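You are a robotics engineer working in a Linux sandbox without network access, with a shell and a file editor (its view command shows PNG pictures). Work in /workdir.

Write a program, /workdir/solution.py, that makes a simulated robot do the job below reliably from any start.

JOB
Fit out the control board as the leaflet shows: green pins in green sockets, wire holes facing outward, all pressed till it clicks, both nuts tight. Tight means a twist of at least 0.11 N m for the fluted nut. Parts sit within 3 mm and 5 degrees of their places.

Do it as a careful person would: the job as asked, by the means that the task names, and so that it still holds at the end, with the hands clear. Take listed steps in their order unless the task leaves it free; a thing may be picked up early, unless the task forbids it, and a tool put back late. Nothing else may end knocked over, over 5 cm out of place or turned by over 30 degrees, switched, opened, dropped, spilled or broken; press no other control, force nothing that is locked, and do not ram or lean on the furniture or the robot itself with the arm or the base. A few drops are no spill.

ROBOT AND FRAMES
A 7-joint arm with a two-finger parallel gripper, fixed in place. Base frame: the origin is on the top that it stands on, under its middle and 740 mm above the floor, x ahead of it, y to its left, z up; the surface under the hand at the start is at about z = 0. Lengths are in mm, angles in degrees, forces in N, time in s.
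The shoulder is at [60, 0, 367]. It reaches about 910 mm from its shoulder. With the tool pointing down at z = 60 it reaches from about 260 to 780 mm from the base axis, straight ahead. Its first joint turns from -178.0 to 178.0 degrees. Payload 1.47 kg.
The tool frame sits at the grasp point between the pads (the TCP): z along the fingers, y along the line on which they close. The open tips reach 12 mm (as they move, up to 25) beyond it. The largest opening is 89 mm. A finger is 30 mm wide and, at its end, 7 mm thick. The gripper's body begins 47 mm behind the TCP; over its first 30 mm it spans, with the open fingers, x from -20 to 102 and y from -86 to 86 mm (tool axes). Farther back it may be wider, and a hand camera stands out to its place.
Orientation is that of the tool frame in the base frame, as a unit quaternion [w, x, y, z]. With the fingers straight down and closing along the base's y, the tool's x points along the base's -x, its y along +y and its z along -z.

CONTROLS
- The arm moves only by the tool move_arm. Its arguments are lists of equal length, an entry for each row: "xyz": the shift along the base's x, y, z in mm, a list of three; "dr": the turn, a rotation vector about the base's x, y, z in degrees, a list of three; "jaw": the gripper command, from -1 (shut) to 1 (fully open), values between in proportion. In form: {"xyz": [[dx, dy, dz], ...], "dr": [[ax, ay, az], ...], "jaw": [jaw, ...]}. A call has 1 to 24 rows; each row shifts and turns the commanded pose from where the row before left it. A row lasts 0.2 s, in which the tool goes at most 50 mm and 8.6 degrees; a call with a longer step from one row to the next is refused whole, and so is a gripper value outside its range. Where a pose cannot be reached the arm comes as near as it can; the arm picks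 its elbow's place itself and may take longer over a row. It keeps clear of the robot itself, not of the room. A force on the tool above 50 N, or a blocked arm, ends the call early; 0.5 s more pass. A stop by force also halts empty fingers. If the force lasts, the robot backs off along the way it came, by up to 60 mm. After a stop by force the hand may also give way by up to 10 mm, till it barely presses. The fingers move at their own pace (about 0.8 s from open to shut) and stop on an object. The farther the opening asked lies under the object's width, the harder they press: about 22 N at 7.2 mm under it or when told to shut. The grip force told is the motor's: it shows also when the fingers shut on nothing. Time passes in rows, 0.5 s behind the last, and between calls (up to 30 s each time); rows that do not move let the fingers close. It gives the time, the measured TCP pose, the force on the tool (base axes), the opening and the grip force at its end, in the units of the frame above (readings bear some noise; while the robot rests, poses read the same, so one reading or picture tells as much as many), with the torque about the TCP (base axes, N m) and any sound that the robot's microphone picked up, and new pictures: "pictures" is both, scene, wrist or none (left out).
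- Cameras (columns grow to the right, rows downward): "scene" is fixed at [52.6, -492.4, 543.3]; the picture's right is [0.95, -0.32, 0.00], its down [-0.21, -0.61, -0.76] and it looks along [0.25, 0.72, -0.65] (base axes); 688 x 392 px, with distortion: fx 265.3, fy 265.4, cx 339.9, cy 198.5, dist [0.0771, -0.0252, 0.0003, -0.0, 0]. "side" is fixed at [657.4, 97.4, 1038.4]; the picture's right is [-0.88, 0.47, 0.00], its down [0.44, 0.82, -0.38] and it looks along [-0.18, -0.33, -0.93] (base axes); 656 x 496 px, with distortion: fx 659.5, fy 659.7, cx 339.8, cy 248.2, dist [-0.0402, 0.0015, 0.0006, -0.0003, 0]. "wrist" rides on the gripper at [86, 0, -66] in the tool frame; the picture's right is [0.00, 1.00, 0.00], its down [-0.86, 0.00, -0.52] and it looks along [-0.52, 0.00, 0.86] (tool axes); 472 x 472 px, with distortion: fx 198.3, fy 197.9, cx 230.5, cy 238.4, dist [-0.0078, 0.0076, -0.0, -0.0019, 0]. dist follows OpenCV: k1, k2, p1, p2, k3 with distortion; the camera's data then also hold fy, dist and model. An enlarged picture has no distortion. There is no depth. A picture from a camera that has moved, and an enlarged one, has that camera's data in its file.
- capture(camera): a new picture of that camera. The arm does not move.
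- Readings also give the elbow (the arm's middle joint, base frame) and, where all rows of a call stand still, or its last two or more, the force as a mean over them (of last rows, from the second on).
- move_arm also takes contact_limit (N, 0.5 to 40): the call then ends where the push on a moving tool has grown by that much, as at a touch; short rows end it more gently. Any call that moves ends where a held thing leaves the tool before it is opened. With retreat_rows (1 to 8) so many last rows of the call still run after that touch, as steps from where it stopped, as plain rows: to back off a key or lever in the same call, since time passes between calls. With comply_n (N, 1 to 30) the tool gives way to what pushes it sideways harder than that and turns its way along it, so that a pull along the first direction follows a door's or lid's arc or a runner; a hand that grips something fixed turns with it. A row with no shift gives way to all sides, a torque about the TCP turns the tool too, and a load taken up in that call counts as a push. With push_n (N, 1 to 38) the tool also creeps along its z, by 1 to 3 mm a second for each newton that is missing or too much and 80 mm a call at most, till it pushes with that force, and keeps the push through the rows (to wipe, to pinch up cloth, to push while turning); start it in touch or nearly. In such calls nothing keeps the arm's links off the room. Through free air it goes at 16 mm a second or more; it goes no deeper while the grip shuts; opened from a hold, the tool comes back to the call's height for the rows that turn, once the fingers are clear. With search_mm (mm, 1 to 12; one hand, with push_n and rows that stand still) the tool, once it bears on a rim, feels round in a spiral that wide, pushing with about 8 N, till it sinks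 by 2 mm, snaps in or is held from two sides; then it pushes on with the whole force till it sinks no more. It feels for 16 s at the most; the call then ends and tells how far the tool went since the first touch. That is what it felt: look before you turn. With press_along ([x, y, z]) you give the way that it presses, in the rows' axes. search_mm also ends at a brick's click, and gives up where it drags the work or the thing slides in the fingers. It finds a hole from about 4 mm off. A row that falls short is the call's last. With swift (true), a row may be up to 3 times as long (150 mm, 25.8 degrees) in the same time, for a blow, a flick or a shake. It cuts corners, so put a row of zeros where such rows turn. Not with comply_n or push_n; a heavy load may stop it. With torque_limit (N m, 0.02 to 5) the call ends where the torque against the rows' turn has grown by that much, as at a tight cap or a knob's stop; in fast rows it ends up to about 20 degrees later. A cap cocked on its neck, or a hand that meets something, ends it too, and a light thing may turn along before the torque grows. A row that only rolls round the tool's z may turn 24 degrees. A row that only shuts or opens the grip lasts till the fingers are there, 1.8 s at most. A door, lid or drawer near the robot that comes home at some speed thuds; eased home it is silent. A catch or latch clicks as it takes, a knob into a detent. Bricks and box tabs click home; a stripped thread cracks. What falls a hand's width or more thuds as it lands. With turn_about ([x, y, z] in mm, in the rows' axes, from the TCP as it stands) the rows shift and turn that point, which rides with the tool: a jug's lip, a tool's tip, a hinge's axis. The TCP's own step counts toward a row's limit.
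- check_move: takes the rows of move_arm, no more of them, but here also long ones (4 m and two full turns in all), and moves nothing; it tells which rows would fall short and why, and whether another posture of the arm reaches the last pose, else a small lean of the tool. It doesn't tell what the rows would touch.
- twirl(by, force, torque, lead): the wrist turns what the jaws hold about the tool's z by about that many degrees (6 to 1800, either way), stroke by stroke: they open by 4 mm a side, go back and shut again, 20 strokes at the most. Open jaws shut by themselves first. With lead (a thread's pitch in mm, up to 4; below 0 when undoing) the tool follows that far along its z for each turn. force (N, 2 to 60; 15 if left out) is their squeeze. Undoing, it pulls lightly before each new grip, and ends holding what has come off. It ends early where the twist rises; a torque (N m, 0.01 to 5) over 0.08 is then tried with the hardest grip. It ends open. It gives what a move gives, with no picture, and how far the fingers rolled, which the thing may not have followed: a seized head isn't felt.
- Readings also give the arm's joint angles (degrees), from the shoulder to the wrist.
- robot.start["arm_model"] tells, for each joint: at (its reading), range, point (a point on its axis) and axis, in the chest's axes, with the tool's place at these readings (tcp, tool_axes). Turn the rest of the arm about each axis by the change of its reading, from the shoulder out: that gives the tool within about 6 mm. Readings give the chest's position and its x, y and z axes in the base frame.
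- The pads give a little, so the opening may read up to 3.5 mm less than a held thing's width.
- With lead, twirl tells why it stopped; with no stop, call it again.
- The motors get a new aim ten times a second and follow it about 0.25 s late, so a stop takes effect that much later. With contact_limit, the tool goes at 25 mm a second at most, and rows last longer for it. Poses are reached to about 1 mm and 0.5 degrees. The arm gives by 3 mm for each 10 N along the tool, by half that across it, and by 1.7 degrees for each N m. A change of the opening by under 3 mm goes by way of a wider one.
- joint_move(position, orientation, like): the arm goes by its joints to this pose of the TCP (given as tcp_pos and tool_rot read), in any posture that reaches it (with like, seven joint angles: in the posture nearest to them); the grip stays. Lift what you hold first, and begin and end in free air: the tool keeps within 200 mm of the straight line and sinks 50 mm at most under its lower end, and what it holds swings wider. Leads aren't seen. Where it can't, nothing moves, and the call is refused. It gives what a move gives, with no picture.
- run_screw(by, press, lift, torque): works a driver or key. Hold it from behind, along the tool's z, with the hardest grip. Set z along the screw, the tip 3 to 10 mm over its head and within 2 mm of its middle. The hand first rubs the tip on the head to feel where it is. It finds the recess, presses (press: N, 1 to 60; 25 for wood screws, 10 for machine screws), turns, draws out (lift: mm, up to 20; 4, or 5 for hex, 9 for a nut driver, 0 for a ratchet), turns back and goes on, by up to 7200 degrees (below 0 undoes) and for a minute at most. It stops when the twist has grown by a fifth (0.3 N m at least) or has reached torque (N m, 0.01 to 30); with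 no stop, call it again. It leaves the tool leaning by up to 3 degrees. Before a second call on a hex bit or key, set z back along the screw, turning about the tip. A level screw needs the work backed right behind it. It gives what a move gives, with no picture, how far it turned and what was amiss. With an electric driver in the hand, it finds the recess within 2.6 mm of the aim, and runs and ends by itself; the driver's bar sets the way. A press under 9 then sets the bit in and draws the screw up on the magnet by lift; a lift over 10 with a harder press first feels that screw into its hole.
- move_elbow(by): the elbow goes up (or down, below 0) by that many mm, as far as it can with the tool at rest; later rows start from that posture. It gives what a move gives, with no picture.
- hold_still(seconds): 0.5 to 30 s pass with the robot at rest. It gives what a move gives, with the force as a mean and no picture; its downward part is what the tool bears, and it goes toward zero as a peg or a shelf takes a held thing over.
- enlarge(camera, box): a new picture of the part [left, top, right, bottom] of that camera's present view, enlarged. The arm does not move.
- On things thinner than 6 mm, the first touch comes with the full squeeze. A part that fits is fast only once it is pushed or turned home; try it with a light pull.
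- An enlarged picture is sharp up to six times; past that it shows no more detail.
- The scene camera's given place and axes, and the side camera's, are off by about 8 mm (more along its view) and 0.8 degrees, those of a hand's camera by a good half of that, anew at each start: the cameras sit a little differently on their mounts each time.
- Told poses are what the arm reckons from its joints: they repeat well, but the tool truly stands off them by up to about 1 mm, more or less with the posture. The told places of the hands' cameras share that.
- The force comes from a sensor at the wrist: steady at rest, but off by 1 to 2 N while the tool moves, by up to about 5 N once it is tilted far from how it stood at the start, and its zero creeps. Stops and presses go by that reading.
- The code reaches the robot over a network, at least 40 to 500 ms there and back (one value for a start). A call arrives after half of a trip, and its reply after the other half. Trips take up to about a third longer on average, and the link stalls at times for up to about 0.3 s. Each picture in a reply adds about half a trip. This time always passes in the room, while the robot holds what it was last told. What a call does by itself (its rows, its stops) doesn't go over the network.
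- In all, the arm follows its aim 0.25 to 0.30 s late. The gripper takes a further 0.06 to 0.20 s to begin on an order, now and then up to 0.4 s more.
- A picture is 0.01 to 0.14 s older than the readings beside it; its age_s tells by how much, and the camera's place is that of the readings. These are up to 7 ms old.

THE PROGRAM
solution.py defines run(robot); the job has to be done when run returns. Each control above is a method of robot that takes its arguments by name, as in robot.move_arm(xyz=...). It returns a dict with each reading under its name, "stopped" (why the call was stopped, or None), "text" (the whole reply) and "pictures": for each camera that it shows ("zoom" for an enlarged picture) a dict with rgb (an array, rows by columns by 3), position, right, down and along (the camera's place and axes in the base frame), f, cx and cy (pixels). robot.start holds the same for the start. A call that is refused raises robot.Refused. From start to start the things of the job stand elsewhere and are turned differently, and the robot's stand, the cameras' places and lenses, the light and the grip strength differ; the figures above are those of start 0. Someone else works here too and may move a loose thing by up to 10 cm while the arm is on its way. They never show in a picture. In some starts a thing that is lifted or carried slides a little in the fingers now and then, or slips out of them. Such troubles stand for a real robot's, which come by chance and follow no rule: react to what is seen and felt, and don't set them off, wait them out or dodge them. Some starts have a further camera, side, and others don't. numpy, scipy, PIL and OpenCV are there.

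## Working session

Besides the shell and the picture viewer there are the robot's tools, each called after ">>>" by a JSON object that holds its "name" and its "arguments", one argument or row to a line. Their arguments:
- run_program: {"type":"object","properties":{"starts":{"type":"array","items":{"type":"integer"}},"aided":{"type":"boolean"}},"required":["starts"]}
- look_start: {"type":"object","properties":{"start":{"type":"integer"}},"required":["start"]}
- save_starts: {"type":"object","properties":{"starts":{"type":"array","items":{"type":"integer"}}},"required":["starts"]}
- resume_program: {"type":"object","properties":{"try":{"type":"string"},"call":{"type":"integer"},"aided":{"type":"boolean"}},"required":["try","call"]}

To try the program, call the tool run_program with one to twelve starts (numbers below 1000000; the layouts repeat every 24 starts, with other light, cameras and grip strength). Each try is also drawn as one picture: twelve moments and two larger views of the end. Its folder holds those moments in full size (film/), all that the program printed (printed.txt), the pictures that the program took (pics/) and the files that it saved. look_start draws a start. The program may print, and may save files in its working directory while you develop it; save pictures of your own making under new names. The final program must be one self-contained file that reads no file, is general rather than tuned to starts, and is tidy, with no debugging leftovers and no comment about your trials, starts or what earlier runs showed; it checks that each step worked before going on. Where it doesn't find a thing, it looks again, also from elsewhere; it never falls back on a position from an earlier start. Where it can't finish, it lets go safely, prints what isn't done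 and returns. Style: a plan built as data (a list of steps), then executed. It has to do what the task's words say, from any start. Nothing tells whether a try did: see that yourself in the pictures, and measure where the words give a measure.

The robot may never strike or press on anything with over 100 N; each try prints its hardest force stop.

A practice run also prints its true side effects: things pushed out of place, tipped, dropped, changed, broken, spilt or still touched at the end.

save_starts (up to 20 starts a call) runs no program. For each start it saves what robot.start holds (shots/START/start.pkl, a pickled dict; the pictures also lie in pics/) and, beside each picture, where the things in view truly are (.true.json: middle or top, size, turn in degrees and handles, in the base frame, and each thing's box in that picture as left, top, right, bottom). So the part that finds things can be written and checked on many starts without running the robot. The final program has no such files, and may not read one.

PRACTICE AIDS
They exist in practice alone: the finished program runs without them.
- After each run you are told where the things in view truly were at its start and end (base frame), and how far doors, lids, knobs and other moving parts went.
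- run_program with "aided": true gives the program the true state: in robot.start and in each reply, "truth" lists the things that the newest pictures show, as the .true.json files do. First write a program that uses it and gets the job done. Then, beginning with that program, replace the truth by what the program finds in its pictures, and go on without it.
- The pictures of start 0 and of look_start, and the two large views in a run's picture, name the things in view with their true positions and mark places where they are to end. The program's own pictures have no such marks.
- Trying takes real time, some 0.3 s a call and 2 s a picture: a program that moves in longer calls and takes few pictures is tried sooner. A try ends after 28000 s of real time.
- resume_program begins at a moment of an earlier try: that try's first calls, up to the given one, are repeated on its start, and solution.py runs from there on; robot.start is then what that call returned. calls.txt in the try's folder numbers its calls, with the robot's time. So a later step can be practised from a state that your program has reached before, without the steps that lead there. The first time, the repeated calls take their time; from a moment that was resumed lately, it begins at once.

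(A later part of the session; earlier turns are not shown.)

```bash
cd /workdir && cat src/i_scout.py src/l_plan.py
```

```text
# ---------------------------------------------------------------- looking round

def stereo_points(first, second, hand):
    """Points in space, and their colours, from two views taken side by side."""
    baseline = second.camera[:3, 3] - first.camera[:3, 3]
    right = baseline / norm(baseline)
    down = np.cross(first.camera[:3, 2] + second.camera[:3, 2], right)
    axes = np.c_[right, down / norm(down), np.cross(right, down / norm(down))]
    span, (width, height) = 128, first.size
    rays = np.dstack([*((np.mgrid[-span:width, 0:height].T - first.size / 2) / first.f).transpose(2, 0, 1), np.ones((height, width + span))]) @ axes.T
    images, masks = [], []
    for view in (first, second):
        pixels = view.project(view.camera[:3, 3] + 500 * rays)
        images.append(np.clip(view.sample(pixels) * 120, 0, 255).astype(np.uint8))
        masks.append(view.shows(pixels, 4) & ~view.lookup(hand, pixels))
    matcher = cv2.StereoSGBM_create(0, span, 5, 600, 2400, 1, 0, 15, 150, 1, cv2.STEREO_SGBM_MODE_HH)
    disparity = matcher.compute(*images) / 16
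    rows, columns = np.nonzero((disparity > 8) & masks[0])
    both = masks[1][rows, np.maximum(columns - disparity[rows, columns].astype(int), 0)]
    rows, columns = rows[both], columns[both]
    points = first.camera[:3, 3] + rays[rows, columns] * first.f * norm(baseline) / disparity[rows, columns, None]
    return points, images[0][rows, columns] / 120 - 0.05


def solid_part(points, cell=10.0):
    """The cells that many points fall in and that hang together in large lumps."""
    cells, counts = np.unique(np.rint(points / cell).astype(int), axis=0, return_counts=True)
    cells = cells[counts >= 3]
    grid = np.zeros(np.ptp(cells, axis=0) + 1, bool)
    index = tuple((cells - cells.min(0)).T)
    grid[index] = True
    lumps = ndimage.label(grid, np.ones((3, 3, 3)))[0][index]
    return cells[np.bincount(lumps)[lumps] > 40] * cell


def blobs(view, mask, least, most, height):
    """Place and area of the patches of a mask whose area in mm² is within bounds; large ones first."""
    closed = cv2.morphologyEx(mask.astype(np.uint8), cv2.MORPH_CLOSE, np.ones((3, 3)))
    _, _, stats, centres = cv2.connectedComponentsWithStats(closed)
    places = view.on_level(centres, height)[1:]
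    areas = stats[1:, cv2.CC_STAT_AREA] * (view.depth(places) / view.f) ** 2
    return [(places[k], areas[k]) for k in np.argsort(-areas) if least < areas[k] < most]


def ring(centre, radius):
    around = np.radians(np.arange(0, 360, 15))
    return centre + radius * np.c_[np.cos(around), np.sin(around), 0 * around]


def silhouette(scene, view, margin=0):
    """The pixels that the bodies of a scene may cover."""
    mask = np.zeros(view.size[::-1], np.uint8)
    for body, pose in scene:
        if view.depth(apply(pose, body.points)).min() > 20:
            cv2.fillConvexPoly(mask, cv2.convexHull(view.project(apply(pose, body.points)).astype(np.int32)), 1)
    return cv2.dilate(mask, np.ones((2 * margin + 1,) * 2)) > 0


class Scout:
    """Moves the hand about, maps the bench and finds the board and the parts."""

    def __init__(self, arm, eye, room):
        self.arm, self.eye, self.room, self.pairs, self.tiles, self.level = arm, eye, room, {}, {}, None
        self.bearing = heading(arm.pose[:3, 3] - arm.kinematics.foot)

    def station(self, bearing, outer):
        radius, lean = (450, 25) if outer else (370, 0)
        return shift(*self.arm.kinematics.foot) @ turn(z=bearing) @ shift(radius, 0, 345) @ turn(z=180) @ turn(y=lean) @ TOOL_DOWN

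    def viewpoint(self, target, yaw, lean, distance):
        tool = turn(z=yaw) @ turn(y=lean) @ TOOL_DOWN
        return shift(*(target - apply(tool @ self.eye.mount, [0, 0, distance]))) @ tool

    def stations(self):
        return [(self.bearing + a, True) for a in (-50, -25, 0, 25, 50)] + [(self.bearing + a, False) for a in (45, 15, -15, -45)]

    def way_to(self, goal, joints, load):
        """Poses and postures that lead to a goal, over higher ground where the direct way is not clear; or None."""
        arm, room = self.arm, self.room
        boxes, points = hand_boxes(arm.opening, arm.opening), room.obstacles()
        boxes = boxes if load is None else np.r_[boxes, [[load.min(0), load.max(0)]]]
        raised = [shift(z=np.clip(260 - pose[2, 3], 0, 110)) @ pose for pose in (arm.pose, goal)]
        up, down = [(pose, arm.kinematics.refine(pose, near)) for pose, near in zip(raised, (arm.joints, joints))]
        high = [(pose, room.posture(pose)) for pose in (self.station(self.bearing, False) @ shift(z=60), self.station(self.bearing, False))]
        detours = [[], [up], [down], [up, down]] + [way for top in high for way in ([top], [up, top], [top, down], [up, top, down])]
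        for extra, detour in product((22, 6), detours):
            legs = detour + [(goal, joints)]
            postures = [arm.joints] + [posture for _, posture in legs]
            if all(p is not None for p in postures) and all(room.way_is_clear(a, b, boxes, points, extra) for a, b in zip(postures, postures[1:])):
                return legs
        return None

    def travel(self, goal, joints=None, load=None):
        """Takes the hand to a pose in free air; where it is hemmed in, it first feels its way upward."""
        arm, joints = self.arm, self.room.posture(goal) if joints is None else joints
        if joints is None:
            raise Trouble("the hand can't get there")
        legs = self.way_to(goal, joints, load)
        if legs is None and arm.pose[2, 3] < 250:
            arm.move(shift(z=100) @ arm.pose, pace=5, contact_limit=8)
            legs = self.way_to(goal, joints, load)
        if legs is None:
            raise Trouble("no clear way was found")
        for pose, posture in legs:
            arm.swing(posture, pose)

    def visit(self, goal):
        """Takes the empty hand to a pose from which to look; False if there is no room or no way."""
        if room_ahead(goal, hand_boxes(FULL_OPENING, FULL_OPENING), self.room.obstacles() + [0, 0, 0, 20], 0, np.zeros(1))[0] < 0:
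            return False
        try:
            self.travel(goal)
        except Trouble:
            return False
        return True

    def take_pair(self, bearing, outer):
        views = [self.eye.whole_view() for aside in (-3.5, 3.5) if self.visit(self.station(bearing + aside, outer))]
        if len(views) == 2:
            self.pairs[bearing, outer] = views, self.eye.hand_mask(views[1]), self.eye.error
        return len(views) == 2

    def map_tall_things(self):
        found = []
        for views, hand, error in self.pairs.values():
            found.append(stereo_points(*[view.moved(inv(error) @ self.eye.error) for view in views], hand)[0])
        points = np.concatenate(found)
        self.level = solid_part(points[np.abs(points[:, 2]) < 10] * [1, 1, 0])
        points = points[(points[:, 2] > 28) & (norm(points - self.arm.kinematics.foot, axis=1) < 1050)]
        for body, pose in self.room.scene():
            points = points[~is_within(body, pose, points, 22)]
        self.room.set_tall(solid_part(points))

    def learn_bench_colour(self, views, hand):
        points, colours = stereo_points(*views, hand)
        level = colours[np.abs(points[:, 2]) < 22]
        if len(level) > 5000:
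            self.eye.bench = np.median(level, axis=0) * views[0].bench
        return len(level) > 5000

    def spot_board(self, sag):
        view = self.eye.whole_view()
        for place, _ in blobs(view, colour_evidence(view.image)[..., COLOUR_NAMES.index("pcb")] > 0.3, 2500, 30000, PCB_TOP):
            sighting = search(BOARD, [np.eye(4)], self.eye.look(place, 165), place, 70, sag=sag)
            if sighting.quality > 0.45 and sighting.agreement > 0.4:
                return sighting.pose
        return None

    def find_board(self):
        for aside in (0, 30, -30, 60, -60, 90, -90, 15, -15, 45, -45):
            place = (self.bearing + aside, True)
            if self.take_pair(*place) and self.learn_bench_colour(*self.pairs[place][:2]):
                self.room.board = self.spot_board(8)
                if self.room.board is not None:
                    return
        raise Trouble("the control board was not found")

    def calibrate(self):
        """Measures how the camera sits on the hand, from the board seen from several sides and from the fingers."""
        arm, eye, room = self.arm, self.eye, self.room
        flat = levelled(room.board, BOARD_LEVEL)
        target, sightings = apply(flat, [0, -15, PCB_TOP]), []

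        def add(body, pose, view, leeway, slack, known):
            sighting = sight(body, pose, view, leeway, slack=slack)
            fit = fit_pose(body, sighting.pose, view, leeway, reaches=(4, 3))
            if fit.quality > (0.58 if known is None else 0.42):
                sightings.append((view.camera @ inv(eye.error), view.camera, body, fit, known))
                eye.error, room.board = solve_mount(sightings, flat)

        for yaw, lean in ((180, 25), (215, 0), (260, 0), (300, 0), (180, 0), (140, 0), (100, 0), (60, 0)):
            tool = self.viewpoint(target, self.bearing + yaw, lean, 300)
            if self.visit(tool):
                add(BOARD, room.board, eye.look(target, 105), [8, 8, 8, 1, 1, 1.5], 12 if len(sightings) < 3 else 5, None)
        if len(sightings) < 3:
            raise Trouble("the board was not seen clearly from enough sides")
        self.travel(self.station(self.bearing + 15, True))
        for opening in (45, 30, 18):
            arm.grip(opening)
            add(fingers_body(arm.opening), arm.pose, eye.look(apply(arm.pose, [8, 0, 10]), opening / 2 + 20), [2, 2, 2, 0.3, 0.3, 0.3], 2.5, arm.pose)
        arm.grip(FULL_OPENING)

    def hunt(self, wanted, place, any_rest):
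        """Looks from a station for parts of the wanted kinds and strikes off those found; gives the view, if it got there."""
        if not self.visit(self.station(*place)):
            return None
        view = self.eye.enlarge(self.eye.width * np.array([0.5, 0.29 if place[1] else 0.38]), self.eye.width / 4)
        self.tiles[place] = view, self.pick_out(wanted, view, any_rest)
        return view

    def pick_out(self, wanted, view, any_rest):
        """Takes a closer look at each patch of a wanted colour on the bench; gives the mask of bare bench."""
        evidence, hidden = colour_evidence(view.image), self.eye.hand_mask(view)
        bare = ~hidden & (evidence[..., 1:].max(-1) < 0.25)
        hidden |= silhouette(self.room.board_scene(), view)
        for kind in list(dict.fromkeys(wanted)):
            body, mask = kind.body, (evidence[..., kind.colours].max(-1) > 0.3) & ~hidden
            for spot, area in blobs(view, mask, 0.15 * body.radius ** 2, 4 * body.radius ** 2, body.middle[2] / 2):
                known = any(is_within(t.kind.body, t.pose, [spot], 4)[0] for t in self.room.loose if t.kind is not BRACKET or kind is BRACKET)
                if kind in wanted and not known and view.lookup(bare, view.project(ring(spot, 0.75 * np.sqrt(area) + 9))).mean() > 0.3:
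                    close = self.eye.look(spot, 1.4 * body.radius + 10)
                    others = [(fingers_body(self.arm.opening), self.arm.pose)] + self.room.scene()
                    sighting = search(body, kind.rests if any_rest else kind.rests[:1], close, spot, 0.5 * body.radius + 5, others)
                    if sighting.is_convincing():
                        self.room.loose.append(Thing(kind, sighting.pose))
                        wanted.remove(kind)
        return bare

    def pick_out_askew(self, kind, view):
        """Looks at each patch of the kind's colour that nothing known explains, also on the board; True if the part is found."""
        body, scene = kind.body, self.room.scene()
        mask = (colour_evidence(painted_over(view, scene).image)[..., kind.colours].max(-1) > 0.4) & ~self.eye.hand_mask(view)
        for spot, _ in blobs(view, mask, 0.15 * body.radius ** 2, 4 * body.radius ** 2, 0)[:3]:
            depth = min(cast(scene, view, view.project([spot]))[0][0], view.depth(spot))
            spot += (view.camera[:3, 3] - spot) * (1 - (depth - 6) / view.depth(spot))
            close, within = self.eye.look(spot, 1.4 * body.radius + 10), 0.5 * body.radius + 5
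            flat, askew = search(body, kind.rests, close, spot, within, scene), search_askew(body, close, spot, within, scene)
            best = flat if flat.merit() > askew.merit() - 0.1 and not self.room.is_on_board(Thing(kind, flat.pose)) else askew
            if best.is_convincing():
                self.room.loose.append(Thing(kind, best.pose, askew=best is askew))
                return True
        return False

    def map_clutter(self):
        """Sorts the bench into bare places and those where something unknown lies."""
        grid = np.mgrid[-900:900:3.0, -900:900:3.0, 3:4].reshape(3, -1).T + self.arm.kinematics.foot
        seen, bare = np.zeros((2, len(grid)), bool)
        for view, mask in self.tiles.values():
            pixels = view.project(grid)
            shown = view.shows(pixels) & (view.depth(grid) > 50)
            seen[shown] |= ~view.lookup(silhouette(self.room.scene(), view, 3), pixels[shown])
            bare[shown] |= view.lookup(mask, pixels[shown])
        unknown = (seen & ~bare).reshape(600, 600)
        unknown = ndimage.binary_opening(unknown, np.ones((2, 2))) & ~ndimage.binary_erosion(unknown, iterations=5)
        unknown, bare = grid[unknown.ravel()], thinned(grid[bare], 15)
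        for body, pose in self.room.scene():
            unknown = unknown[~is_within(body, pose, unknown, 6)]
        self.room.clutter = thinned(unknown, 4) + 7 * UP
        tree = KDTree(self.level)
        self.room.bare = bare[np.all([tree.query(bare + offset)[0] < 20 for offset in ring(0, 45)[::3]], axis=0)]

    def look_down_on(self, place, radius, distance=340):
        """A picture from well above a place, or None if the hand can't get there."""
        bearing = heading(place - self.arm.kinematics.foot)
        for lean, yaw in product((15, 35), (180, 220, 140, 260, 100)):
            if self.visit(self.viewpoint(place, bearing + yaw, lean, distance)):
                self.arm.grip(FULL_OPENING)
                return self.eye.look(place, radius)
        return None

    def follow_board(self):
        """Makes sure of the board's place, and looks round for it if it has been moved."""
        room, known = self.room, self.room.board
        view = self.look_down_on(apply(known, [0, -15, PCB_TOP]), 125)
        if view:
            sighting = sight_board(known, view, [5, 5, 0.3, 0.15, 0.15, 3], room.scene()[1:], 10)
            if sighting.quality > 0.55 and sighting.agreement > 0.4:
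                return room.move_board(sighting.pose)
        for place in sorted(self.stations(), key=lambda place: abs(place[0] - self.bearing)):
            pose = self.spot_board(0.5) if self.visit(self.station(*place)) else None
            if pose is not None:
                return room.move_board(pose)
        raise Trouble("the control board was not found again")

    def seek(self, kind, near):
        """Looks again for a part, however it may lie: round a place, on the board, then from every station."""
        wanted, view = [kind], self.look_down_on(near, 170)
        if view:
            self.pick_out(wanted, view, True)
        for place in (near, self.room.board[:3, 3]):
            view = self.look_down_on(place, 130, 240) if wanted else None
            if view and self.pick_out_askew(kind, view):
                return
        for place in self.stations():
            view = self.hunt(wanted, place, True) if wanted else None
            if not wanted or view and self.pick_out_askew(kind, view):
                return

    def survey(self, kinds):
        self.arm.move(shift(z=max(0.0, 380 - self.arm.pose[2, 3])) @ self.arm.pose)
        self.find_board()
        self.bearing = heading(self.room.board[:3, 3] - self.arm.kinematics.foot)
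        for place in self.stations():
            self.take_pair(*place)
        self.map_tall_things()
        self.calibrate()
        self.map_tall_things()
        wanted = list(kinds)
        for place in self.stations():
            self.hunt(wanted, place, False)
        for place in self.stations():
            if wanted:
                self.hunt(wanted, (place[0] + 12, place[1]), True)
        self.map_tall_things()
        self.map_clutter()


# ---------------------------------------------------------------- the plan

def module(name, kind, socket, put=Fitter.click_on):
    return Step(name, kind, shift(*socket) @ shift(z=-6.1), 6.1, put, Fitter.press_home)


def plug(name, kind, socket, depth):
    return Step(name, kind, shift(*socket, POCKET_TOP - depth), depth, Fitter.plug_in, Fitter.press_home)


def on_studs(name, kind, place, height, put=Fitter.slip_on, fasten=None):
    return Step(name, kind, shift(*place, height), STUD_TOP - height, put, fasten)


BRACKET_MIDDLE, SPACER_TOP = np.mean(STUDS, axis=0), PCB_TOP + 31.8
BRACKET_TOP = SPACER_TOP + 8
PLAN = [
    module("driver in X", AXIS_DRIVER, DRIVER_SOCKETS[0]),
    module("driver in Y", AXIS_DRIVER, DRIVER_SOCKETS[1]),
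    module("driver in Z", AXIS_DRIVER, DRIVER_SOCKETS[2]),
    module("driver in E0", EXTRUDER_DRIVER, DRIVER_SOCKETS[3]),
    module("driver in E1", EXTRUDER_DRIVER, DRIVER_SOCKETS[4]),
    plug("terminal block in IN", GREEN_TERMINAL, TERMINAL_SOCKETS[0], 8),
    plug("terminal block in BED", GREEN_TERMINAL, TERMINAL_SOCKETS[1], 8),
    plug("terminal block in HOT", ORANGE_TERMINAL, TERMINAL_SOCKETS[2], 8),
    plug("fuse in 15A", BLUE_FUSE, FUSE_SOCKETS[0], 6.7),
    plug("fuse in 10A", RED_FUSE, FUSE_SOCKETS[1], 6.7),
    module("radio module", RADIO, RADIO_SOCKET, Fitter.push_on),
    on_studs("first spacer", SPACER, STUDS[0], PCB_TOP),
    on_studs("second spacer", SPACER, STUDS[1], PCB_TOP),
    on_studs("fan bracket", BRACKET, BRACKET_MIDDLE, SPACER_TOP),
    on_studs("first nut", NUT, STUDS[0], BRACKET_TOP, Fitter.start_thread, Fitter.tighten),
    on_studs("second nut", NUT, STUDS[1], BRACKET_TOP, Fitter.start_thread, Fitter.tighten),
    Step("fan", FAN, shift(*BRACKET_MIDDLE, BRACKET_TOP), 5, Fitter.click_on, Fitter.press_home),
]


def run(robot):
    fitter = Fitter(robot)
    try:
        fitter.scout.survey([step.kind for step in PLAN])
        fitter.work_through(PLAN)
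    except Trouble as trouble:
        print(f"Stopped: {trouble}.")
    fitter.withdraw()
    undone = [step.name for step in fitter.still_to_do(PLAN)]
    print("Not done: " + ", ".join(undone) if undone else "The board is fitted out.")
```

```bash
cd /workdir && cat src/j_hand.py
```

```text
# ---------------------------------------------------------------- picking up and setting down

SQUEEZE, DRAG = 8.0, 30.0
AT_REST, PROPPED, ASKEW = [3, 3, 0.02, 0.05, 0.05, 4], [3, 3, 0.5, 4, 4, 4], [3, 3, 3, 8, 8, 4]


class Hold:
    """A part in the fingers: its pose in the tool frame, as first taken and as it is now; and the tries to put it back."""

    def __init__(self, thing, width, pose, marks):
        self.thing, self.body, self.width, self.marks = thing, thing.kind.body, width, marks
        self.taken, self.pose, self.tries = pose, pose, 0

    def tool_for(self, pose):
        return pose @ inv(self.pose)


def farthest_shift(body, before, after):
    return norm(apply(before, body.points) - apply(after, body.points), axis=1).max()


class Hand:
    """Takes parts from the bench and moves them about, by sight and touch.

    aim: the pose that the hand last made for. shunned: the latest aims that ended in trouble.
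    """

    def __init__(self, robot):
        self.arm = Arm(robot)
        self.eye, self.room = Eye(robot, self.arm), Room(self.arm.kinematics)
        self.scout, self.hold, self.lost = Scout(self.arm, self.eye, self.room), None, []
        self.aim, self.shunned = self.arm.pose, deque(maxlen=2)

    def scene(self, without=None):
        return [(fingers_body(self.arm.opening), self.arm.pose)] + self.room.scene(without)

    def look_at(self, body, pose, margin=5):
        return self.eye.look(apply(pose, body.middle), 1.15 * body.radius + margin)

    def has_room(self, tool, width, opening, without=None):
        """Whether the hand can get to a pose along its own axis without touching anything."""
        points = self.room.obstacles(without) - [0, 0, 0, 0.8]
        return (room_ahead(tool, hand_boxes(width, opening), points, 0, np.zeros(1), DRAW_BACK)[0] > -1
                and self.room.posture(tool, hover_over(tool)) is not None)

    def hover(self, tool):
        self.aim, joints = tool, self.room.posture(tool, hover_over(tool))
        if joints is None:
            raise Trouble("the place is out of reach")
        self.scout.travel(hover_over(tool), joints, self.hold and apply(self.hold.pose, self.hold.body.points))

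    def feel_way(self, goal, tries=1):
        """Goes to a goal close by and stops at any touch; further tries work against the play of the joints."""
        for tried in range(tries):
            if self.arm.move(goal, pace=5, contact_limit=4):
                raise Trouble(f"the hand was stopped: {self.arm.reading['stopped']}")
            askew = np.radians(six_of(goal @ inv(self.arm.pose))[5]) * (self.hold.body.radius if self.hold else 0)
            if norm([*(goal - self.arm.pose)[:2, 3], askew]) < 0.4 + 0.08 * tried:
                break

    def lower(self, height, force):
        """Goes down gently to a height of the TCP; True if it met that force on the way."""
        return self.arm.move(shift(z=height - self.arm.pose[2, 3]) @ self.arm.pose, pace=0.8, contact_limit=force) is not None

    def draw_back(self):
        away = hover_over(self.arm.pose)
        if not self.arm.move(self.arm.pose @ shift(z=-25), pace=5, contact_limit=8):
            self.arm.move(away)

    def check_board(self, point, radius, slack):
        room, hold = self.room, self.hold
        view = self.eye.look(point, radius)
        others = self.scene()[:1] + room.scene()[1:] + ([(hold.body, self.arm.pose @ hold.pose)] if hold else [])
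        sighting = sight_board(room.board, view, [2, 2, 0.04, 0.1, 0.1, 0.7], others, slack)
        if sighting.merit() < 0.47 or sighting.agreement < 0:
            raise Trouble("the board is not where it was seen")
        room.move_board(sighting.pose)

    def look_again(self, thing, slack):
        """Brings the pose of a loose part up to date; with much slack it may also have tilted, turned or toppled."""
        kind, body = thing.kind, thing.kind.body
        view, others = self.look_at(body, thing.pose, 2 * slack), self.scene(thing)
        best = sight(body, thing.pose, view, PROPPED if thing.askew else AT_REST, others, slack)
        if slack > 3:
            level = shift(z=apply(thing.pose, body.points)[:, 2].min() - BENCH_TOP) if self.room.is_on_board(thing) else np.eye(4)
            rests = [level @ rest for rest in (kind.rests[:1] if best.quality > 0.6 else kind.rests)]
            rival = search(body, rests, view, thing.middle(), 2 * slack, others)
            best = rival if rival.merit() > best.merit() + 0.08 else best
            rival = sight(body, best.pose, view, ASKEW, others)
            if rival.merit() > best.merit() + 0.12:
                best, thing.askew = rival, True
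        if best.quality < 0.6 and not best.is_convincing():
            self.lose(thing)
            raise Trouble(f"the {kind.name} is not where it was expected")
        thing.pose = best.pose

    def pick_up(self, thing, carry):
        """Takes a part with the planned grip; False if it lies otherwise than the plan assumed."""
        arm, body, planned = self.arm, thing.kind.body, thing.pose
        self.hover(planned @ carry.tool)
        arm.grip(carry.opening)
        if self.room.is_on_board(thing):
            self.check_board(thing.middle(), 70, 5)
        self.look_again(thing, 4)
        if farthest_shift(body, planned, thing.pose) > 3 + 0.05 * body.radius:
            return False
        self.feel_way(thing.pose @ carry.tool @ shift(z=-28))
        self.look_again(thing, 2)
        self.close_on(thing, carry)
        lifted = hover_over(arm.pose)
        if arm.move(shift(z=LIFT) @ arm.pose, pace=5, contact_limit=8) or arm.move(lifted, pace=15) or not self.is_holding():
            raise Trouble(f"the {thing.kind.name} did not come up with the hand")
        return True

    def close_on(self, thing, carry):
        arm, body = self.arm, thing.kind.body
        goal, bottom = thing.pose @ carry.tool, apply(thing.pose, body.points)[:, 2].min()
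        for perch in self.room.perches(thing.kind):
            if norm(perch[:3, 3] - thing.middle()) < 8:
                goal = goal @ shift(y=np.clip(apply(inv(goal), perch[:3, 3])[1], -2, 2))
        line_of_sight = self.eye.camera(arm.pose)[:3, 3] - thing.middle()
        self.feel_way(shift(z=3) @ goal, tries=3)
        on_bench = bottom < 2 and fingertip_height(goal, carry.width) < bottom + 1.5
        if self.lower(goal[2, 3] - (2.5 if on_bench else 0), 2.5):
            if arm.pose[2, 3] > goal[2, 3] + 2.5:
                raise Trouble("the fingers were stopped short of the part")
            if on_bench:
                higher = fingertip_height(arm.pose, arm.opening) - bottom
                felt = shift(*line_of_sight * higher / line_of_sight[2])
                thing.pose, goal = felt @ thing.pose, felt @ goal
            arm.move(shift(z=0.2 + tip_reach(carry.width) - tip_reach(arm.opening)) @ arm.pose)
        arm.grip(carry.width - SQUEEZE)
        if not -3.5 < arm.opening - carry.width < 2:
            arm.grip(carry.opening)
            raise Trouble(f"the fingers did not close on the {thing.kind.name} as planned")
        view, others = self.look_at(body, thing.pose), self.scene(thing)
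        centred = carry.tool @ motion(six_of(inv(goal) @ arm.pose) * [1, 0, 1, 0, 1, 0])
        standing = sight(body, arm.pose @ inv(centred), view, [1.5, 1.5, 0.03, 0.1, 0.1, 0.3], others, 1.5)
        marks = edge_marks(body, standing.pose, view, fingers_body(arm.opening), arm.pose)
        self.room.loose.remove(thing)
        self.hold = Hold(thing, arm.opening, inv(arm.pose) @ standing.pose, marks)

    def drags(self, thing):
        """Poses of the shut hand with a fingertip's edge on the part, each with a shift toward more room; the best first."""
        body, points, foot = thing.kind.body, self.room.obstacles(thing), self.arm.kinematics.foot
        outline = apply(thing.pose, body.outline)
        top = np.r_[apply(thing.pose, body.weight)[:2], outline[:, 2].max()]
        walls = KDTree(points[points[:, 2] > min(outline[:, 2].min() + 2, PCB_TOP), :2])

        def merit(way):
            space = [min(walls.query((outline + part * way)[:, :2])[0].min(), 15) for part in (0.15, 0.3, 0.6, 1)]
            return sum(space) - 0.1 * abs(norm(top + way - foot) - 500)

        for way, lean, yaw in product(sorted(ring(0, DRAG), key=merit)[:-6:-1], (30, -30, 50), (180, 140, 220, 100, 260, 50, 310, 0)):
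            tool = shift(*top) @ turn(z=heading(top - foot) + yaw) @ turn(y=lean) @ TOOL_DOWN @ shift(15 * np.sign(lean), 0, -tip_reach(0))
            if not is_like(tool, self.shunned) and all(self.has_room(shift(*part * way) @ tool, 0, 0, thing) for part in (0, 0.5, 1)):
                yield tool, way

    def drag_clear(self, thing):
        """Drags a part that can't be gripped where it lies; it is to be looked for again afterwards."""
        arm, planned = self.arm, thing.middle()
        for tool, way in islice(self.drags(thing), 1):
            self.hover(tool)
            arm.grip(FULL_OPENING / 2)
            self.look_again(thing, 4)
            if norm(thing.middle() - planned) < 4:
                tool = shift(*thing.middle() - planned) @ tool
                arm.grip(0)
                self.feel_way(shift(z=6) @ tool, tries=2)
                if self.lower(tool[2, 3] - 6, 2):
                    arm.rows([way / 15] * 15, np.zeros((15, 3)), push_n=3, press_along=[0, 0, -1], contact_limit=5)
                self.draw_back()

    def is_holding(self):
        return self.hold is not None and self.arm.opening > self.hold.width - 0.75 * SQUEEZE

    def check_hold(self):
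        """Looks how the part sits in the fingers; True if it has slid, and then the hold is brought up to date."""
        arm, hold = self.arm, self.hold
        if not self.is_holding():
            raise Trouble(f"the {hold.thing.kind.name} has slipped out of the fingers")
        view = self.look_at(hold.body, arm.pose @ hold.taken)
        points = apply(arm.pose, hold.marks.points)
        shown = cast(self.room.board_scene(), view, view.project(points))[0] > view.depth(points) + 3
        if shown.sum() > 20:
            slide, gain = slide_of(Marks(hold.marks.points[shown], hold.marks.normals[shown]), view, arm.pose)
            hold.pose = slide @ hold.taken if gain > 0.1 else hold.taken
        return farthest_shift(hold.body, hold.taken, hold.pose) > 1

    def give_up_hold(self, pose):
        thing, self.hold = self.hold.thing, None
        thing.pose, thing.askew, thing.tries, thing.has_clicked = pose, False, 0, False
        self.room.loose.append(thing)

    def let_go(self, pose):
        self.arm.grip(self.hold.width + FINGER_PLAY)
        self.give_up_hold(pose)
        self.draw_back()

    def check_room(self, pose):
        """Makes sure that the part is still held so that it can be brought to a pose."""
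        hold = self.hold
        if self.check_hold() and not self.has_room(shift(z=1) @ hold.tool_for(pose), hold.width, hold.width + FINGER_PLAY):
            raise Trouble("the part has slid too far in the fingers")

    def set_down(self, pose):
        hold = self.hold
        self.hover(hold.tool_for(pose))
        if self.room.is_on_board(Thing(hold.thing.kind, pose)):
            board = self.room.board
            self.check_board(pose[:3, 3], 70, 5)
            pose = self.room.board @ inv(board) @ pose
        self.check_room(pose)
        goal = hold.tool_for(pose)
        self.feel_way(shift(z=LIFT) @ goal)
        self.feel_way(shift(z=6) @ goal, tries=3)
        self.lower(goal[2, 3] - 4, 2.5)
        if self.arm.pose[2, 3] > goal[2, 3] + 4:
            raise Trouble("the hand was stopped before the part was down")
        self.let_go(pose)
        self.look_again(hold.thing, 4)

    def spare_stands(self):
        """Poses in which the held part can be set down: where it lay, on a terminal block or at a spare spot."""
        room, hold, kind = self.room, self.hold, self.hold.thing.kind
        poses = [] if room.is_on_board(hold.thing) else [hold.thing.pose]
        poses += [perch @ turn(z=yaw) @ kind.rests[0] @ alike for perch, alike, yaw in product(room.perches(kind), kind.symmetries, (0, 180))]
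        poses += [shift(*spot) @ turn(z=yaw) @ rest @ alike
                  for rest, spot, alike, yaw in product(kind.rests, room.spare_spots(), kind.symmetries, range(0, 360, 45))]
        for pose in poses:
            tool = hold.tool_for(pose)
            if tool[2, 2] < -0.3 and abs(tool[2, 1]) < 0.3 and fingertip_height(tool, hold.width) > -1.5:
                if not is_like(tool, self.shunned) and self.has_room(shift(z=3) @ tool, hold.width, hold.width + FINGER_PLAY):
                    yield pose

    def lay_aside(self):
        """Lowers the hand onto the bench at a spare spot and opens it, however the part sits in the fingers."""
        for spot, yaw in product(self.room.spare_spots(), (180, 135, 225, 90, 270)):
            tool = shift(*spot + 60 * UP) @ turn(z=heading(spot - self.arm.kinematics.foot) + yaw) @ TOOL_DOWN
            if self.has_room(tool, self.hold.width, FULL_OPENING):
                self.hover(tool)
                self.feel_way(tool)
                self.lower(15, 2.5)
                thing = self.hold.thing
                self.let_go(self.arm.pose @ self.hold.pose)
                return self.lose(thing)
        raise Trouble("there is no room to lay the part aside")

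    def lose(self, thing):
        self.room.loose.remove(thing)
        self.lost.append(thing)

    def free_hand(self):
        """Gets the hand clear and empty."""
        arm, hold = self.arm, self.hold
        if self.is_holding():
            if arm.move(shift(z=max(0.0, 135 - arm.pose[2, 3])) @ arm.pose, pace=5, contact_limit=8) and self.is_holding():
                return self.let_go(arm.pose @ hold.pose)
        if self.is_holding():
            hold.tries += 1
            pose = next(self.spare_stands(), None) if hold.tries <= 2 else None
            return self.lay_aside() if pose is None else self.set_down(pose)
        if hold:
            self.give_up_hold(arm.pose @ hold.pose)
            self.lose(hold.thing)
        if arm.pose[2, 3] < 120:
            self.draw_back()
```

```bash
cd /workdir && cat src/k_fit.py
```

```text
# ---------------------------------------------------------------- fitting parts

TIGHT, THREAD_PITCH, STROKE, NUT_WIDTH = 0.15, 0.8, 160, 20.7
SEARCH_RADII = 1.5, 2, 3
TRIES = 20


class Step:
    """A part to be fitted.

    seat: its pose on the board. rise: how far above that it first meets its socket or stud.
    put: brings the held part there. fasten: makes it fast once it stands there, if it needs that.
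    """

    def __init__(self, name, kind, seat, rise, put, fasten=None):
        self.name, self.kind, self.seat, self.rise, self.put, self.fasten = name, kind, seat, rise, put, fasten


class Fitter(Hand):
    """Carries out the steps of the plan, and tries again where one goes wrong."""

    def check_place(self, step, slack):
        self.check_board((self.room.board @ step.seat)[:3, 3] + step.rise * UP, max(55, step.kind.body.radius + 10), slack)

    def line_up(self, step, seat):
        """Brings the held part to just above its place; gives the height of the TCP when it is home."""
        hold, room = self.hold, self.room
        for gap, slack, tries in ((7, 5, 1), (3, 2, 6)):
            self.check_room(room.board @ seat)
            self.check_place(step, slack)
            self.feel_way(hold.tool_for(room.board @ shift(z=step.rise + gap) @ seat), tries)
        return hold.tool_for(room.board @ seat)[2, 3]

    def height_left(self, seat):
        """How far the held part still is above its seat; endlessly far if it has been pushed askew."""
        if not self.arm.clicked:
            self.arm.wait()
        if self.arm.clicked:
            return 0.0
        self.check_hold()
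        offset = six_of(inv(self.room.board @ seat) @ self.arm.pose @ self.hold.pose)
        return max(offset[2], 0.0) if norm(offset[:2]) < 3.5 and norm(offset[3:5]) < 10 else np.inf

    def lower_in(self, step, seat, force, bite=2, must_click=False):
        """Lowers the held part into its socket or onto its stud, at least by the bite, and lets go.

        Where it lands on the rim it is pushed, then made to feel round, then lined up anew.
        """
        arm, rim = self.arm, step.rise - bite
        self.hover(self.hold.tool_for(self.room.board @ seat))
        for radius in SEARCH_RADII:
            home = self.line_up(step, seat)
            self.lower(home - 5, force)
            if rim < self.height_left(seat) < np.inf:
                arm.wait(6, push_n=force, press_along=[0, 0, -1])
                if rim < self.height_left(seat) < np.inf:
                    arm.wait(4, push_n=force, press_along=[0, 0, -1], search_mm=radius)
                if not arm.clicked:
                    self.lower(home - 5, force / 2)
                if not arm.clicked:
                    self.check_place(step, 6)
            if must_click and not arm.clicked:
                self.lower(home - 7, force + 4)
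            left = self.height_left(seat)
            if arm.clicked or left < rim and (not must_click or radius == SEARCH_RADII[-1]):
                return self.let_go(self.room.board @ shift(z=left) @ seat)
            if arm.move(shift(z=home + step.rise + 12 - arm.pose[2, 3]) @ arm.pose, pace=2, contact_limit=8):
                break
        raise Trouble("the part found no way in")

    def click_on(self, step, seat):
        self.lower_in(step, seat, 9, must_click=True)

    def push_on(self, step, seat):
        self.lower_in(step, seat, 14, must_click=True)

    def plug_in(self, step, seat):
        self.lower_in(step, seat, 9)

    def slip_on(self, step, seat):
        self.lower_in(step, seat, 5, bite=10)

    def press_home(self, step, thing):
        """Presses on the part's top with the fingertips, unless it has clicked already."""
        arm, body = self.arm, step.kind.body
        if arm.clicked:
            return
        opening = max(0.0, 2 * body.high[:2].min() - 16)
        thing.pose = self.room.board @ step.seat
        tops = [shift(z=body.high[2] + tip_reach(opening)) @ turn(z=yaw) @ TOOL_DOWN for yaw in (0, 180, 25, -25, 155, -155)]
        top = next((top for top in tops if self.has_room(shift(z=3) @ thing.pose @ top, opening, opening)), None)
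        if top is None:
            raise Trouble("there is no room to press the part")
        arm.grip(opening)
        self.hover(thing.pose @ top)
        self.check_board(thing.pose[:3, 3], 55, 3)
        tool = self.room.board @ step.seat @ top
        self.feel_way(shift(z=step.rise + 3) @ tool, tries=3)
        self.lower(tool[2, 3] - 7, 14)
        if not arm.clicked:
            self.lower(tool[2, 3] - 10, 20)
        self.draw_back()
        if not (arm.clicked or thing.has_clicked):
            raise Trouble("the part did not click home")

    def has_turning_room(self, tool):
        sweep = [turned_about(tool[:3, 3], z=-yaw) @ tool for yaw in range(-10, STROKE + 20, 20)]
        return self.room.posture(*sweep) is not None and all(self.has_room(pose, NUT_WIDTH + 10, NUT_WIDTH + 12) for pose in sweep)

    def turned_for_strokes(self, step, tool):
        """The nut's seat, turned so that the tool (a pose in the nut's frame) has room for whole strokes from there."""
        seats = [step.seat @ turn(z=yaw) for yaw in range(0, 360, 15)]
        seats.sort(key=lambda seat: norm(six_of(inv(self.arm.pose) @ self.room.board @ seat @ tool)[3:]))
        seat = next((seat for seat in seats if self.has_turning_room(self.room.board @ shift(z=2) @ seat @ tool)), None)
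        if seat is None:
            raise Trouble("there is no room to turn the nut")
        return seat

    def start_thread(self, step, _):
        """Sets the held nut on its stud and gives it a first turn under a light push."""
        arm, hold = self.arm, self.hold
        seat = self.turned_for_strokes(step, inv(hold.pose))
        self.hover(hold.tool_for(self.room.board @ seat))
        self.lower(self.line_up(step, seat), 3)
        if not self.is_holding():
            raise Trouble("the nut has slipped out of the fingers")
        place = self.room.board @ shift(z=step.rise - 1) @ seat
        arm.rows(np.zeros((20, 3)), [[0, 0, -STROKE / 20]] * 20, push_n=4, turn_about=((place - arm.pose)[:3, 3] * [1, 1, 0]).tolist())
        self.let_go(place @ turn(z=-STROKE))

    def tighten(self, step, thing):
        """Runs the nut down its stud till the twist has risen to what is asked."""
        grip = shift(z=4.5 + tip_reach(NUT_WIDTH)) @ TOOL_DOWN
        for _ in range(4):
            seat = self.turned_for_strokes(step, grip)
            self.arm.grip(NUT_WIDTH + 10)
            self.hover(self.room.board @ seat @ grip)
            self.height_seen(step, thing)
            self.feel_way(shift(z=15) @ self.room.board @ seat @ grip)
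            self.feel_way(self.room.board @ seat @ grip, tries=3)
            tight = self.arm.twirl(1300, TIGHT, THREAD_PITCH)
            self.draw_back()
            if tight:
                return
        raise Trouble("the nut did not get tight")

    def height_seen(self, step, thing):
        """How far above its seat the part is seen to stand."""
        room, body = self.room, step.kind.body
        self.check_board((room.board @ step.seat)[:3, 3], max(55, body.radius + 10), 5)
        seat = room.board @ step.seat
        view, others = self.look_at(body, seat), self.scene(thing)
        guesses = product((0, 4), (0, 12, 24)) if step.kind is NUT else [(0, 0)]
        best = max((sight(body, seat @ shift(z=height) @ turn(z=yaw), view, [0.5, 0.5, 2, 1, 1, 3], others) for height, yaw in guesses),
                   key=Sighting.merit)
        if best.merit() < (0.35 if thing.has_clicked else 0.65):
            raise Trouble("the part is not seen in its place")
        return best.pose[2, 3] - seat[2, 3]

    def standing_in(self, step):
        """The loose part that is seen to stand in the step's place, unless it has been tried enough to make it fast."""
        room, body = self.room, step.kind.body
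        for thing in [thing for thing in room.loose if thing.kind is step.kind and thing.tries < 2]:
            if norm((thing.middle() - (room.board @ step.seat)[:3, 3])[:2]) < 8 and self.scout.look_down_on(thing.middle(), 60, 220):
                self.check_board(thing.middle(), 70, 5)
                self.look_again(thing, 4)
                offsets = [six_of(inv(room.board @ step.seat @ alike) @ thing.pose) for alike in step.kind.symmetries]
                if any(norm(offset[:2]) < 1.6 and norm(offset[3:5]) < 8 and abs(offset[5]) < 20 for offset in offsets):
                    return thing
        return None

    def choose(self, step):
        """The part to take for a step, and how; one that lies on the board comes first."""
        room = self.room
        things = [thing for thing in room.loose if thing.kind is step.kind]
        things = list(filter(room.is_on_board, things)) or things
        things.sort(key=lambda thing: abs(norm(thing.middle() - self.arm.kinematics.foot) - 500))
        for shunned, share, thing in product([self.shunned, ()] if self.shunned else [()], (1, 0.6), things):
            carry = None if thing.askew else Planner(room, thing, step.seat, share * step.kind.firm, shunned).first_carry()
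            if carry:
                return thing, carry
        for thing in things:
            carry = Planner(room, thing, step.seat, 0, self.shunned).rough_carry()
            if carry:
                return thing, carry
        if things:
            self.drag_clear(things[0])
        else:
            self.lost.append(Thing(step.kind, room.board))
        for thing in things:
            self.lose(thing)
        raise Trouble(f"no {step.kind.name} was found that can be taken")

    def fetch(self, step):
        """Takes a part to the step's place, with a new grip on the way where that is needed."""
        for _ in range(8):
            thing, carry = self.choose(step)
            if not self.pick_up(thing, carry):
                continue
            if self.heed_pops():
                raise Trouble("a fitted part has come loose")
            if carry.goal is None:
                self.lay_aside()
                self.seek_lost()
            elif carry.goal.onward:
                self.set_down(carry.goal.pose)
            else:
                step.put(self, step, inv(self.room.board) @ carry.goal.pose)
                return thing
        raise Trouble("the part could not be brought into a fit grip")

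    def heed_pops(self):
        """Where something was heard to come loose, the clicked parts next to the fingers count as loose again."""
        room, before = self.room, len(self.room.fitted)
        while self.arm.pops:
            fingers = KDTree(self.arm.pops.pop())
            for step in [step for step in room.fitted if step.fasten is Fitter.press_home]:
                if fingers.query(apply(room.board @ step.seat, step.kind.body.outline))[0].min() < 5:
                    room.fitted.remove(step)
                    room.loose.append(Thing(step.kind, room.board @ step.seat, has_clicked=True))
        return len(room.fitted) < before

    def attempt(self, step):
        self.arm.clicked = False
        thing = self.standing_in(step) or self.fetch(step)
        thing.tries += 1
        if step.fasten:
            step.fasten(self, step, thing)
        thing.has_clicked |= self.arm.clicked
        if self.height_seen(step, thing) > 2.5:
            raise Trouble("the part stands too high")
        self.room.loose.remove(thing)
        self.room.fitted.append(step)
        self.shunned.clear()

    def seek_lost(self):
        while self.lost:
            thing = self.lost.pop()
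            self.scout.seek(thing.kind, thing.middle() * [1, 1, 0])

    def recover(self):
        self.free_hand()
        self.scout.follow_board()
        self.seek_lost()

    def still_to_do(self, plan):
        self.heed_pops()
        return [step for step in plan if step not in self.room.fitted]

    def work_through(self, plan):
        failures, upset = Counter(), False
        while self.still_to_do(plan):
            step = self.still_to_do(plan)[0]
            try:
                if upset:
                    self.recover()
                self.attempt(step)
                upset = False
            except Trouble as trouble:
                print(f"{step.name}: {trouble}")
                self.shunned.append(self.aim)
                failures[step], upset = failures[step] + 1, True
                if failures[step] == TRIES:
                    raise Trouble(f"{step.name} failed {TRIES} times") from trouble

    def withdraw(self):
        """Leaves the hand empty and clear of the board."""
        for _ in range(3):
            try:
                self.free_hand()
                return self.scout.travel(self.scout.station(self.scout.bearing, False))
            except Trouble as trouble:
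                print(f"withdrawing: {trouble}")
                self.shunned.append(self.aim)
        if self.is_holding():
            self.lower(15, 2.5)
            self.let_go(self.arm.pose @ self.hold.pose)
```

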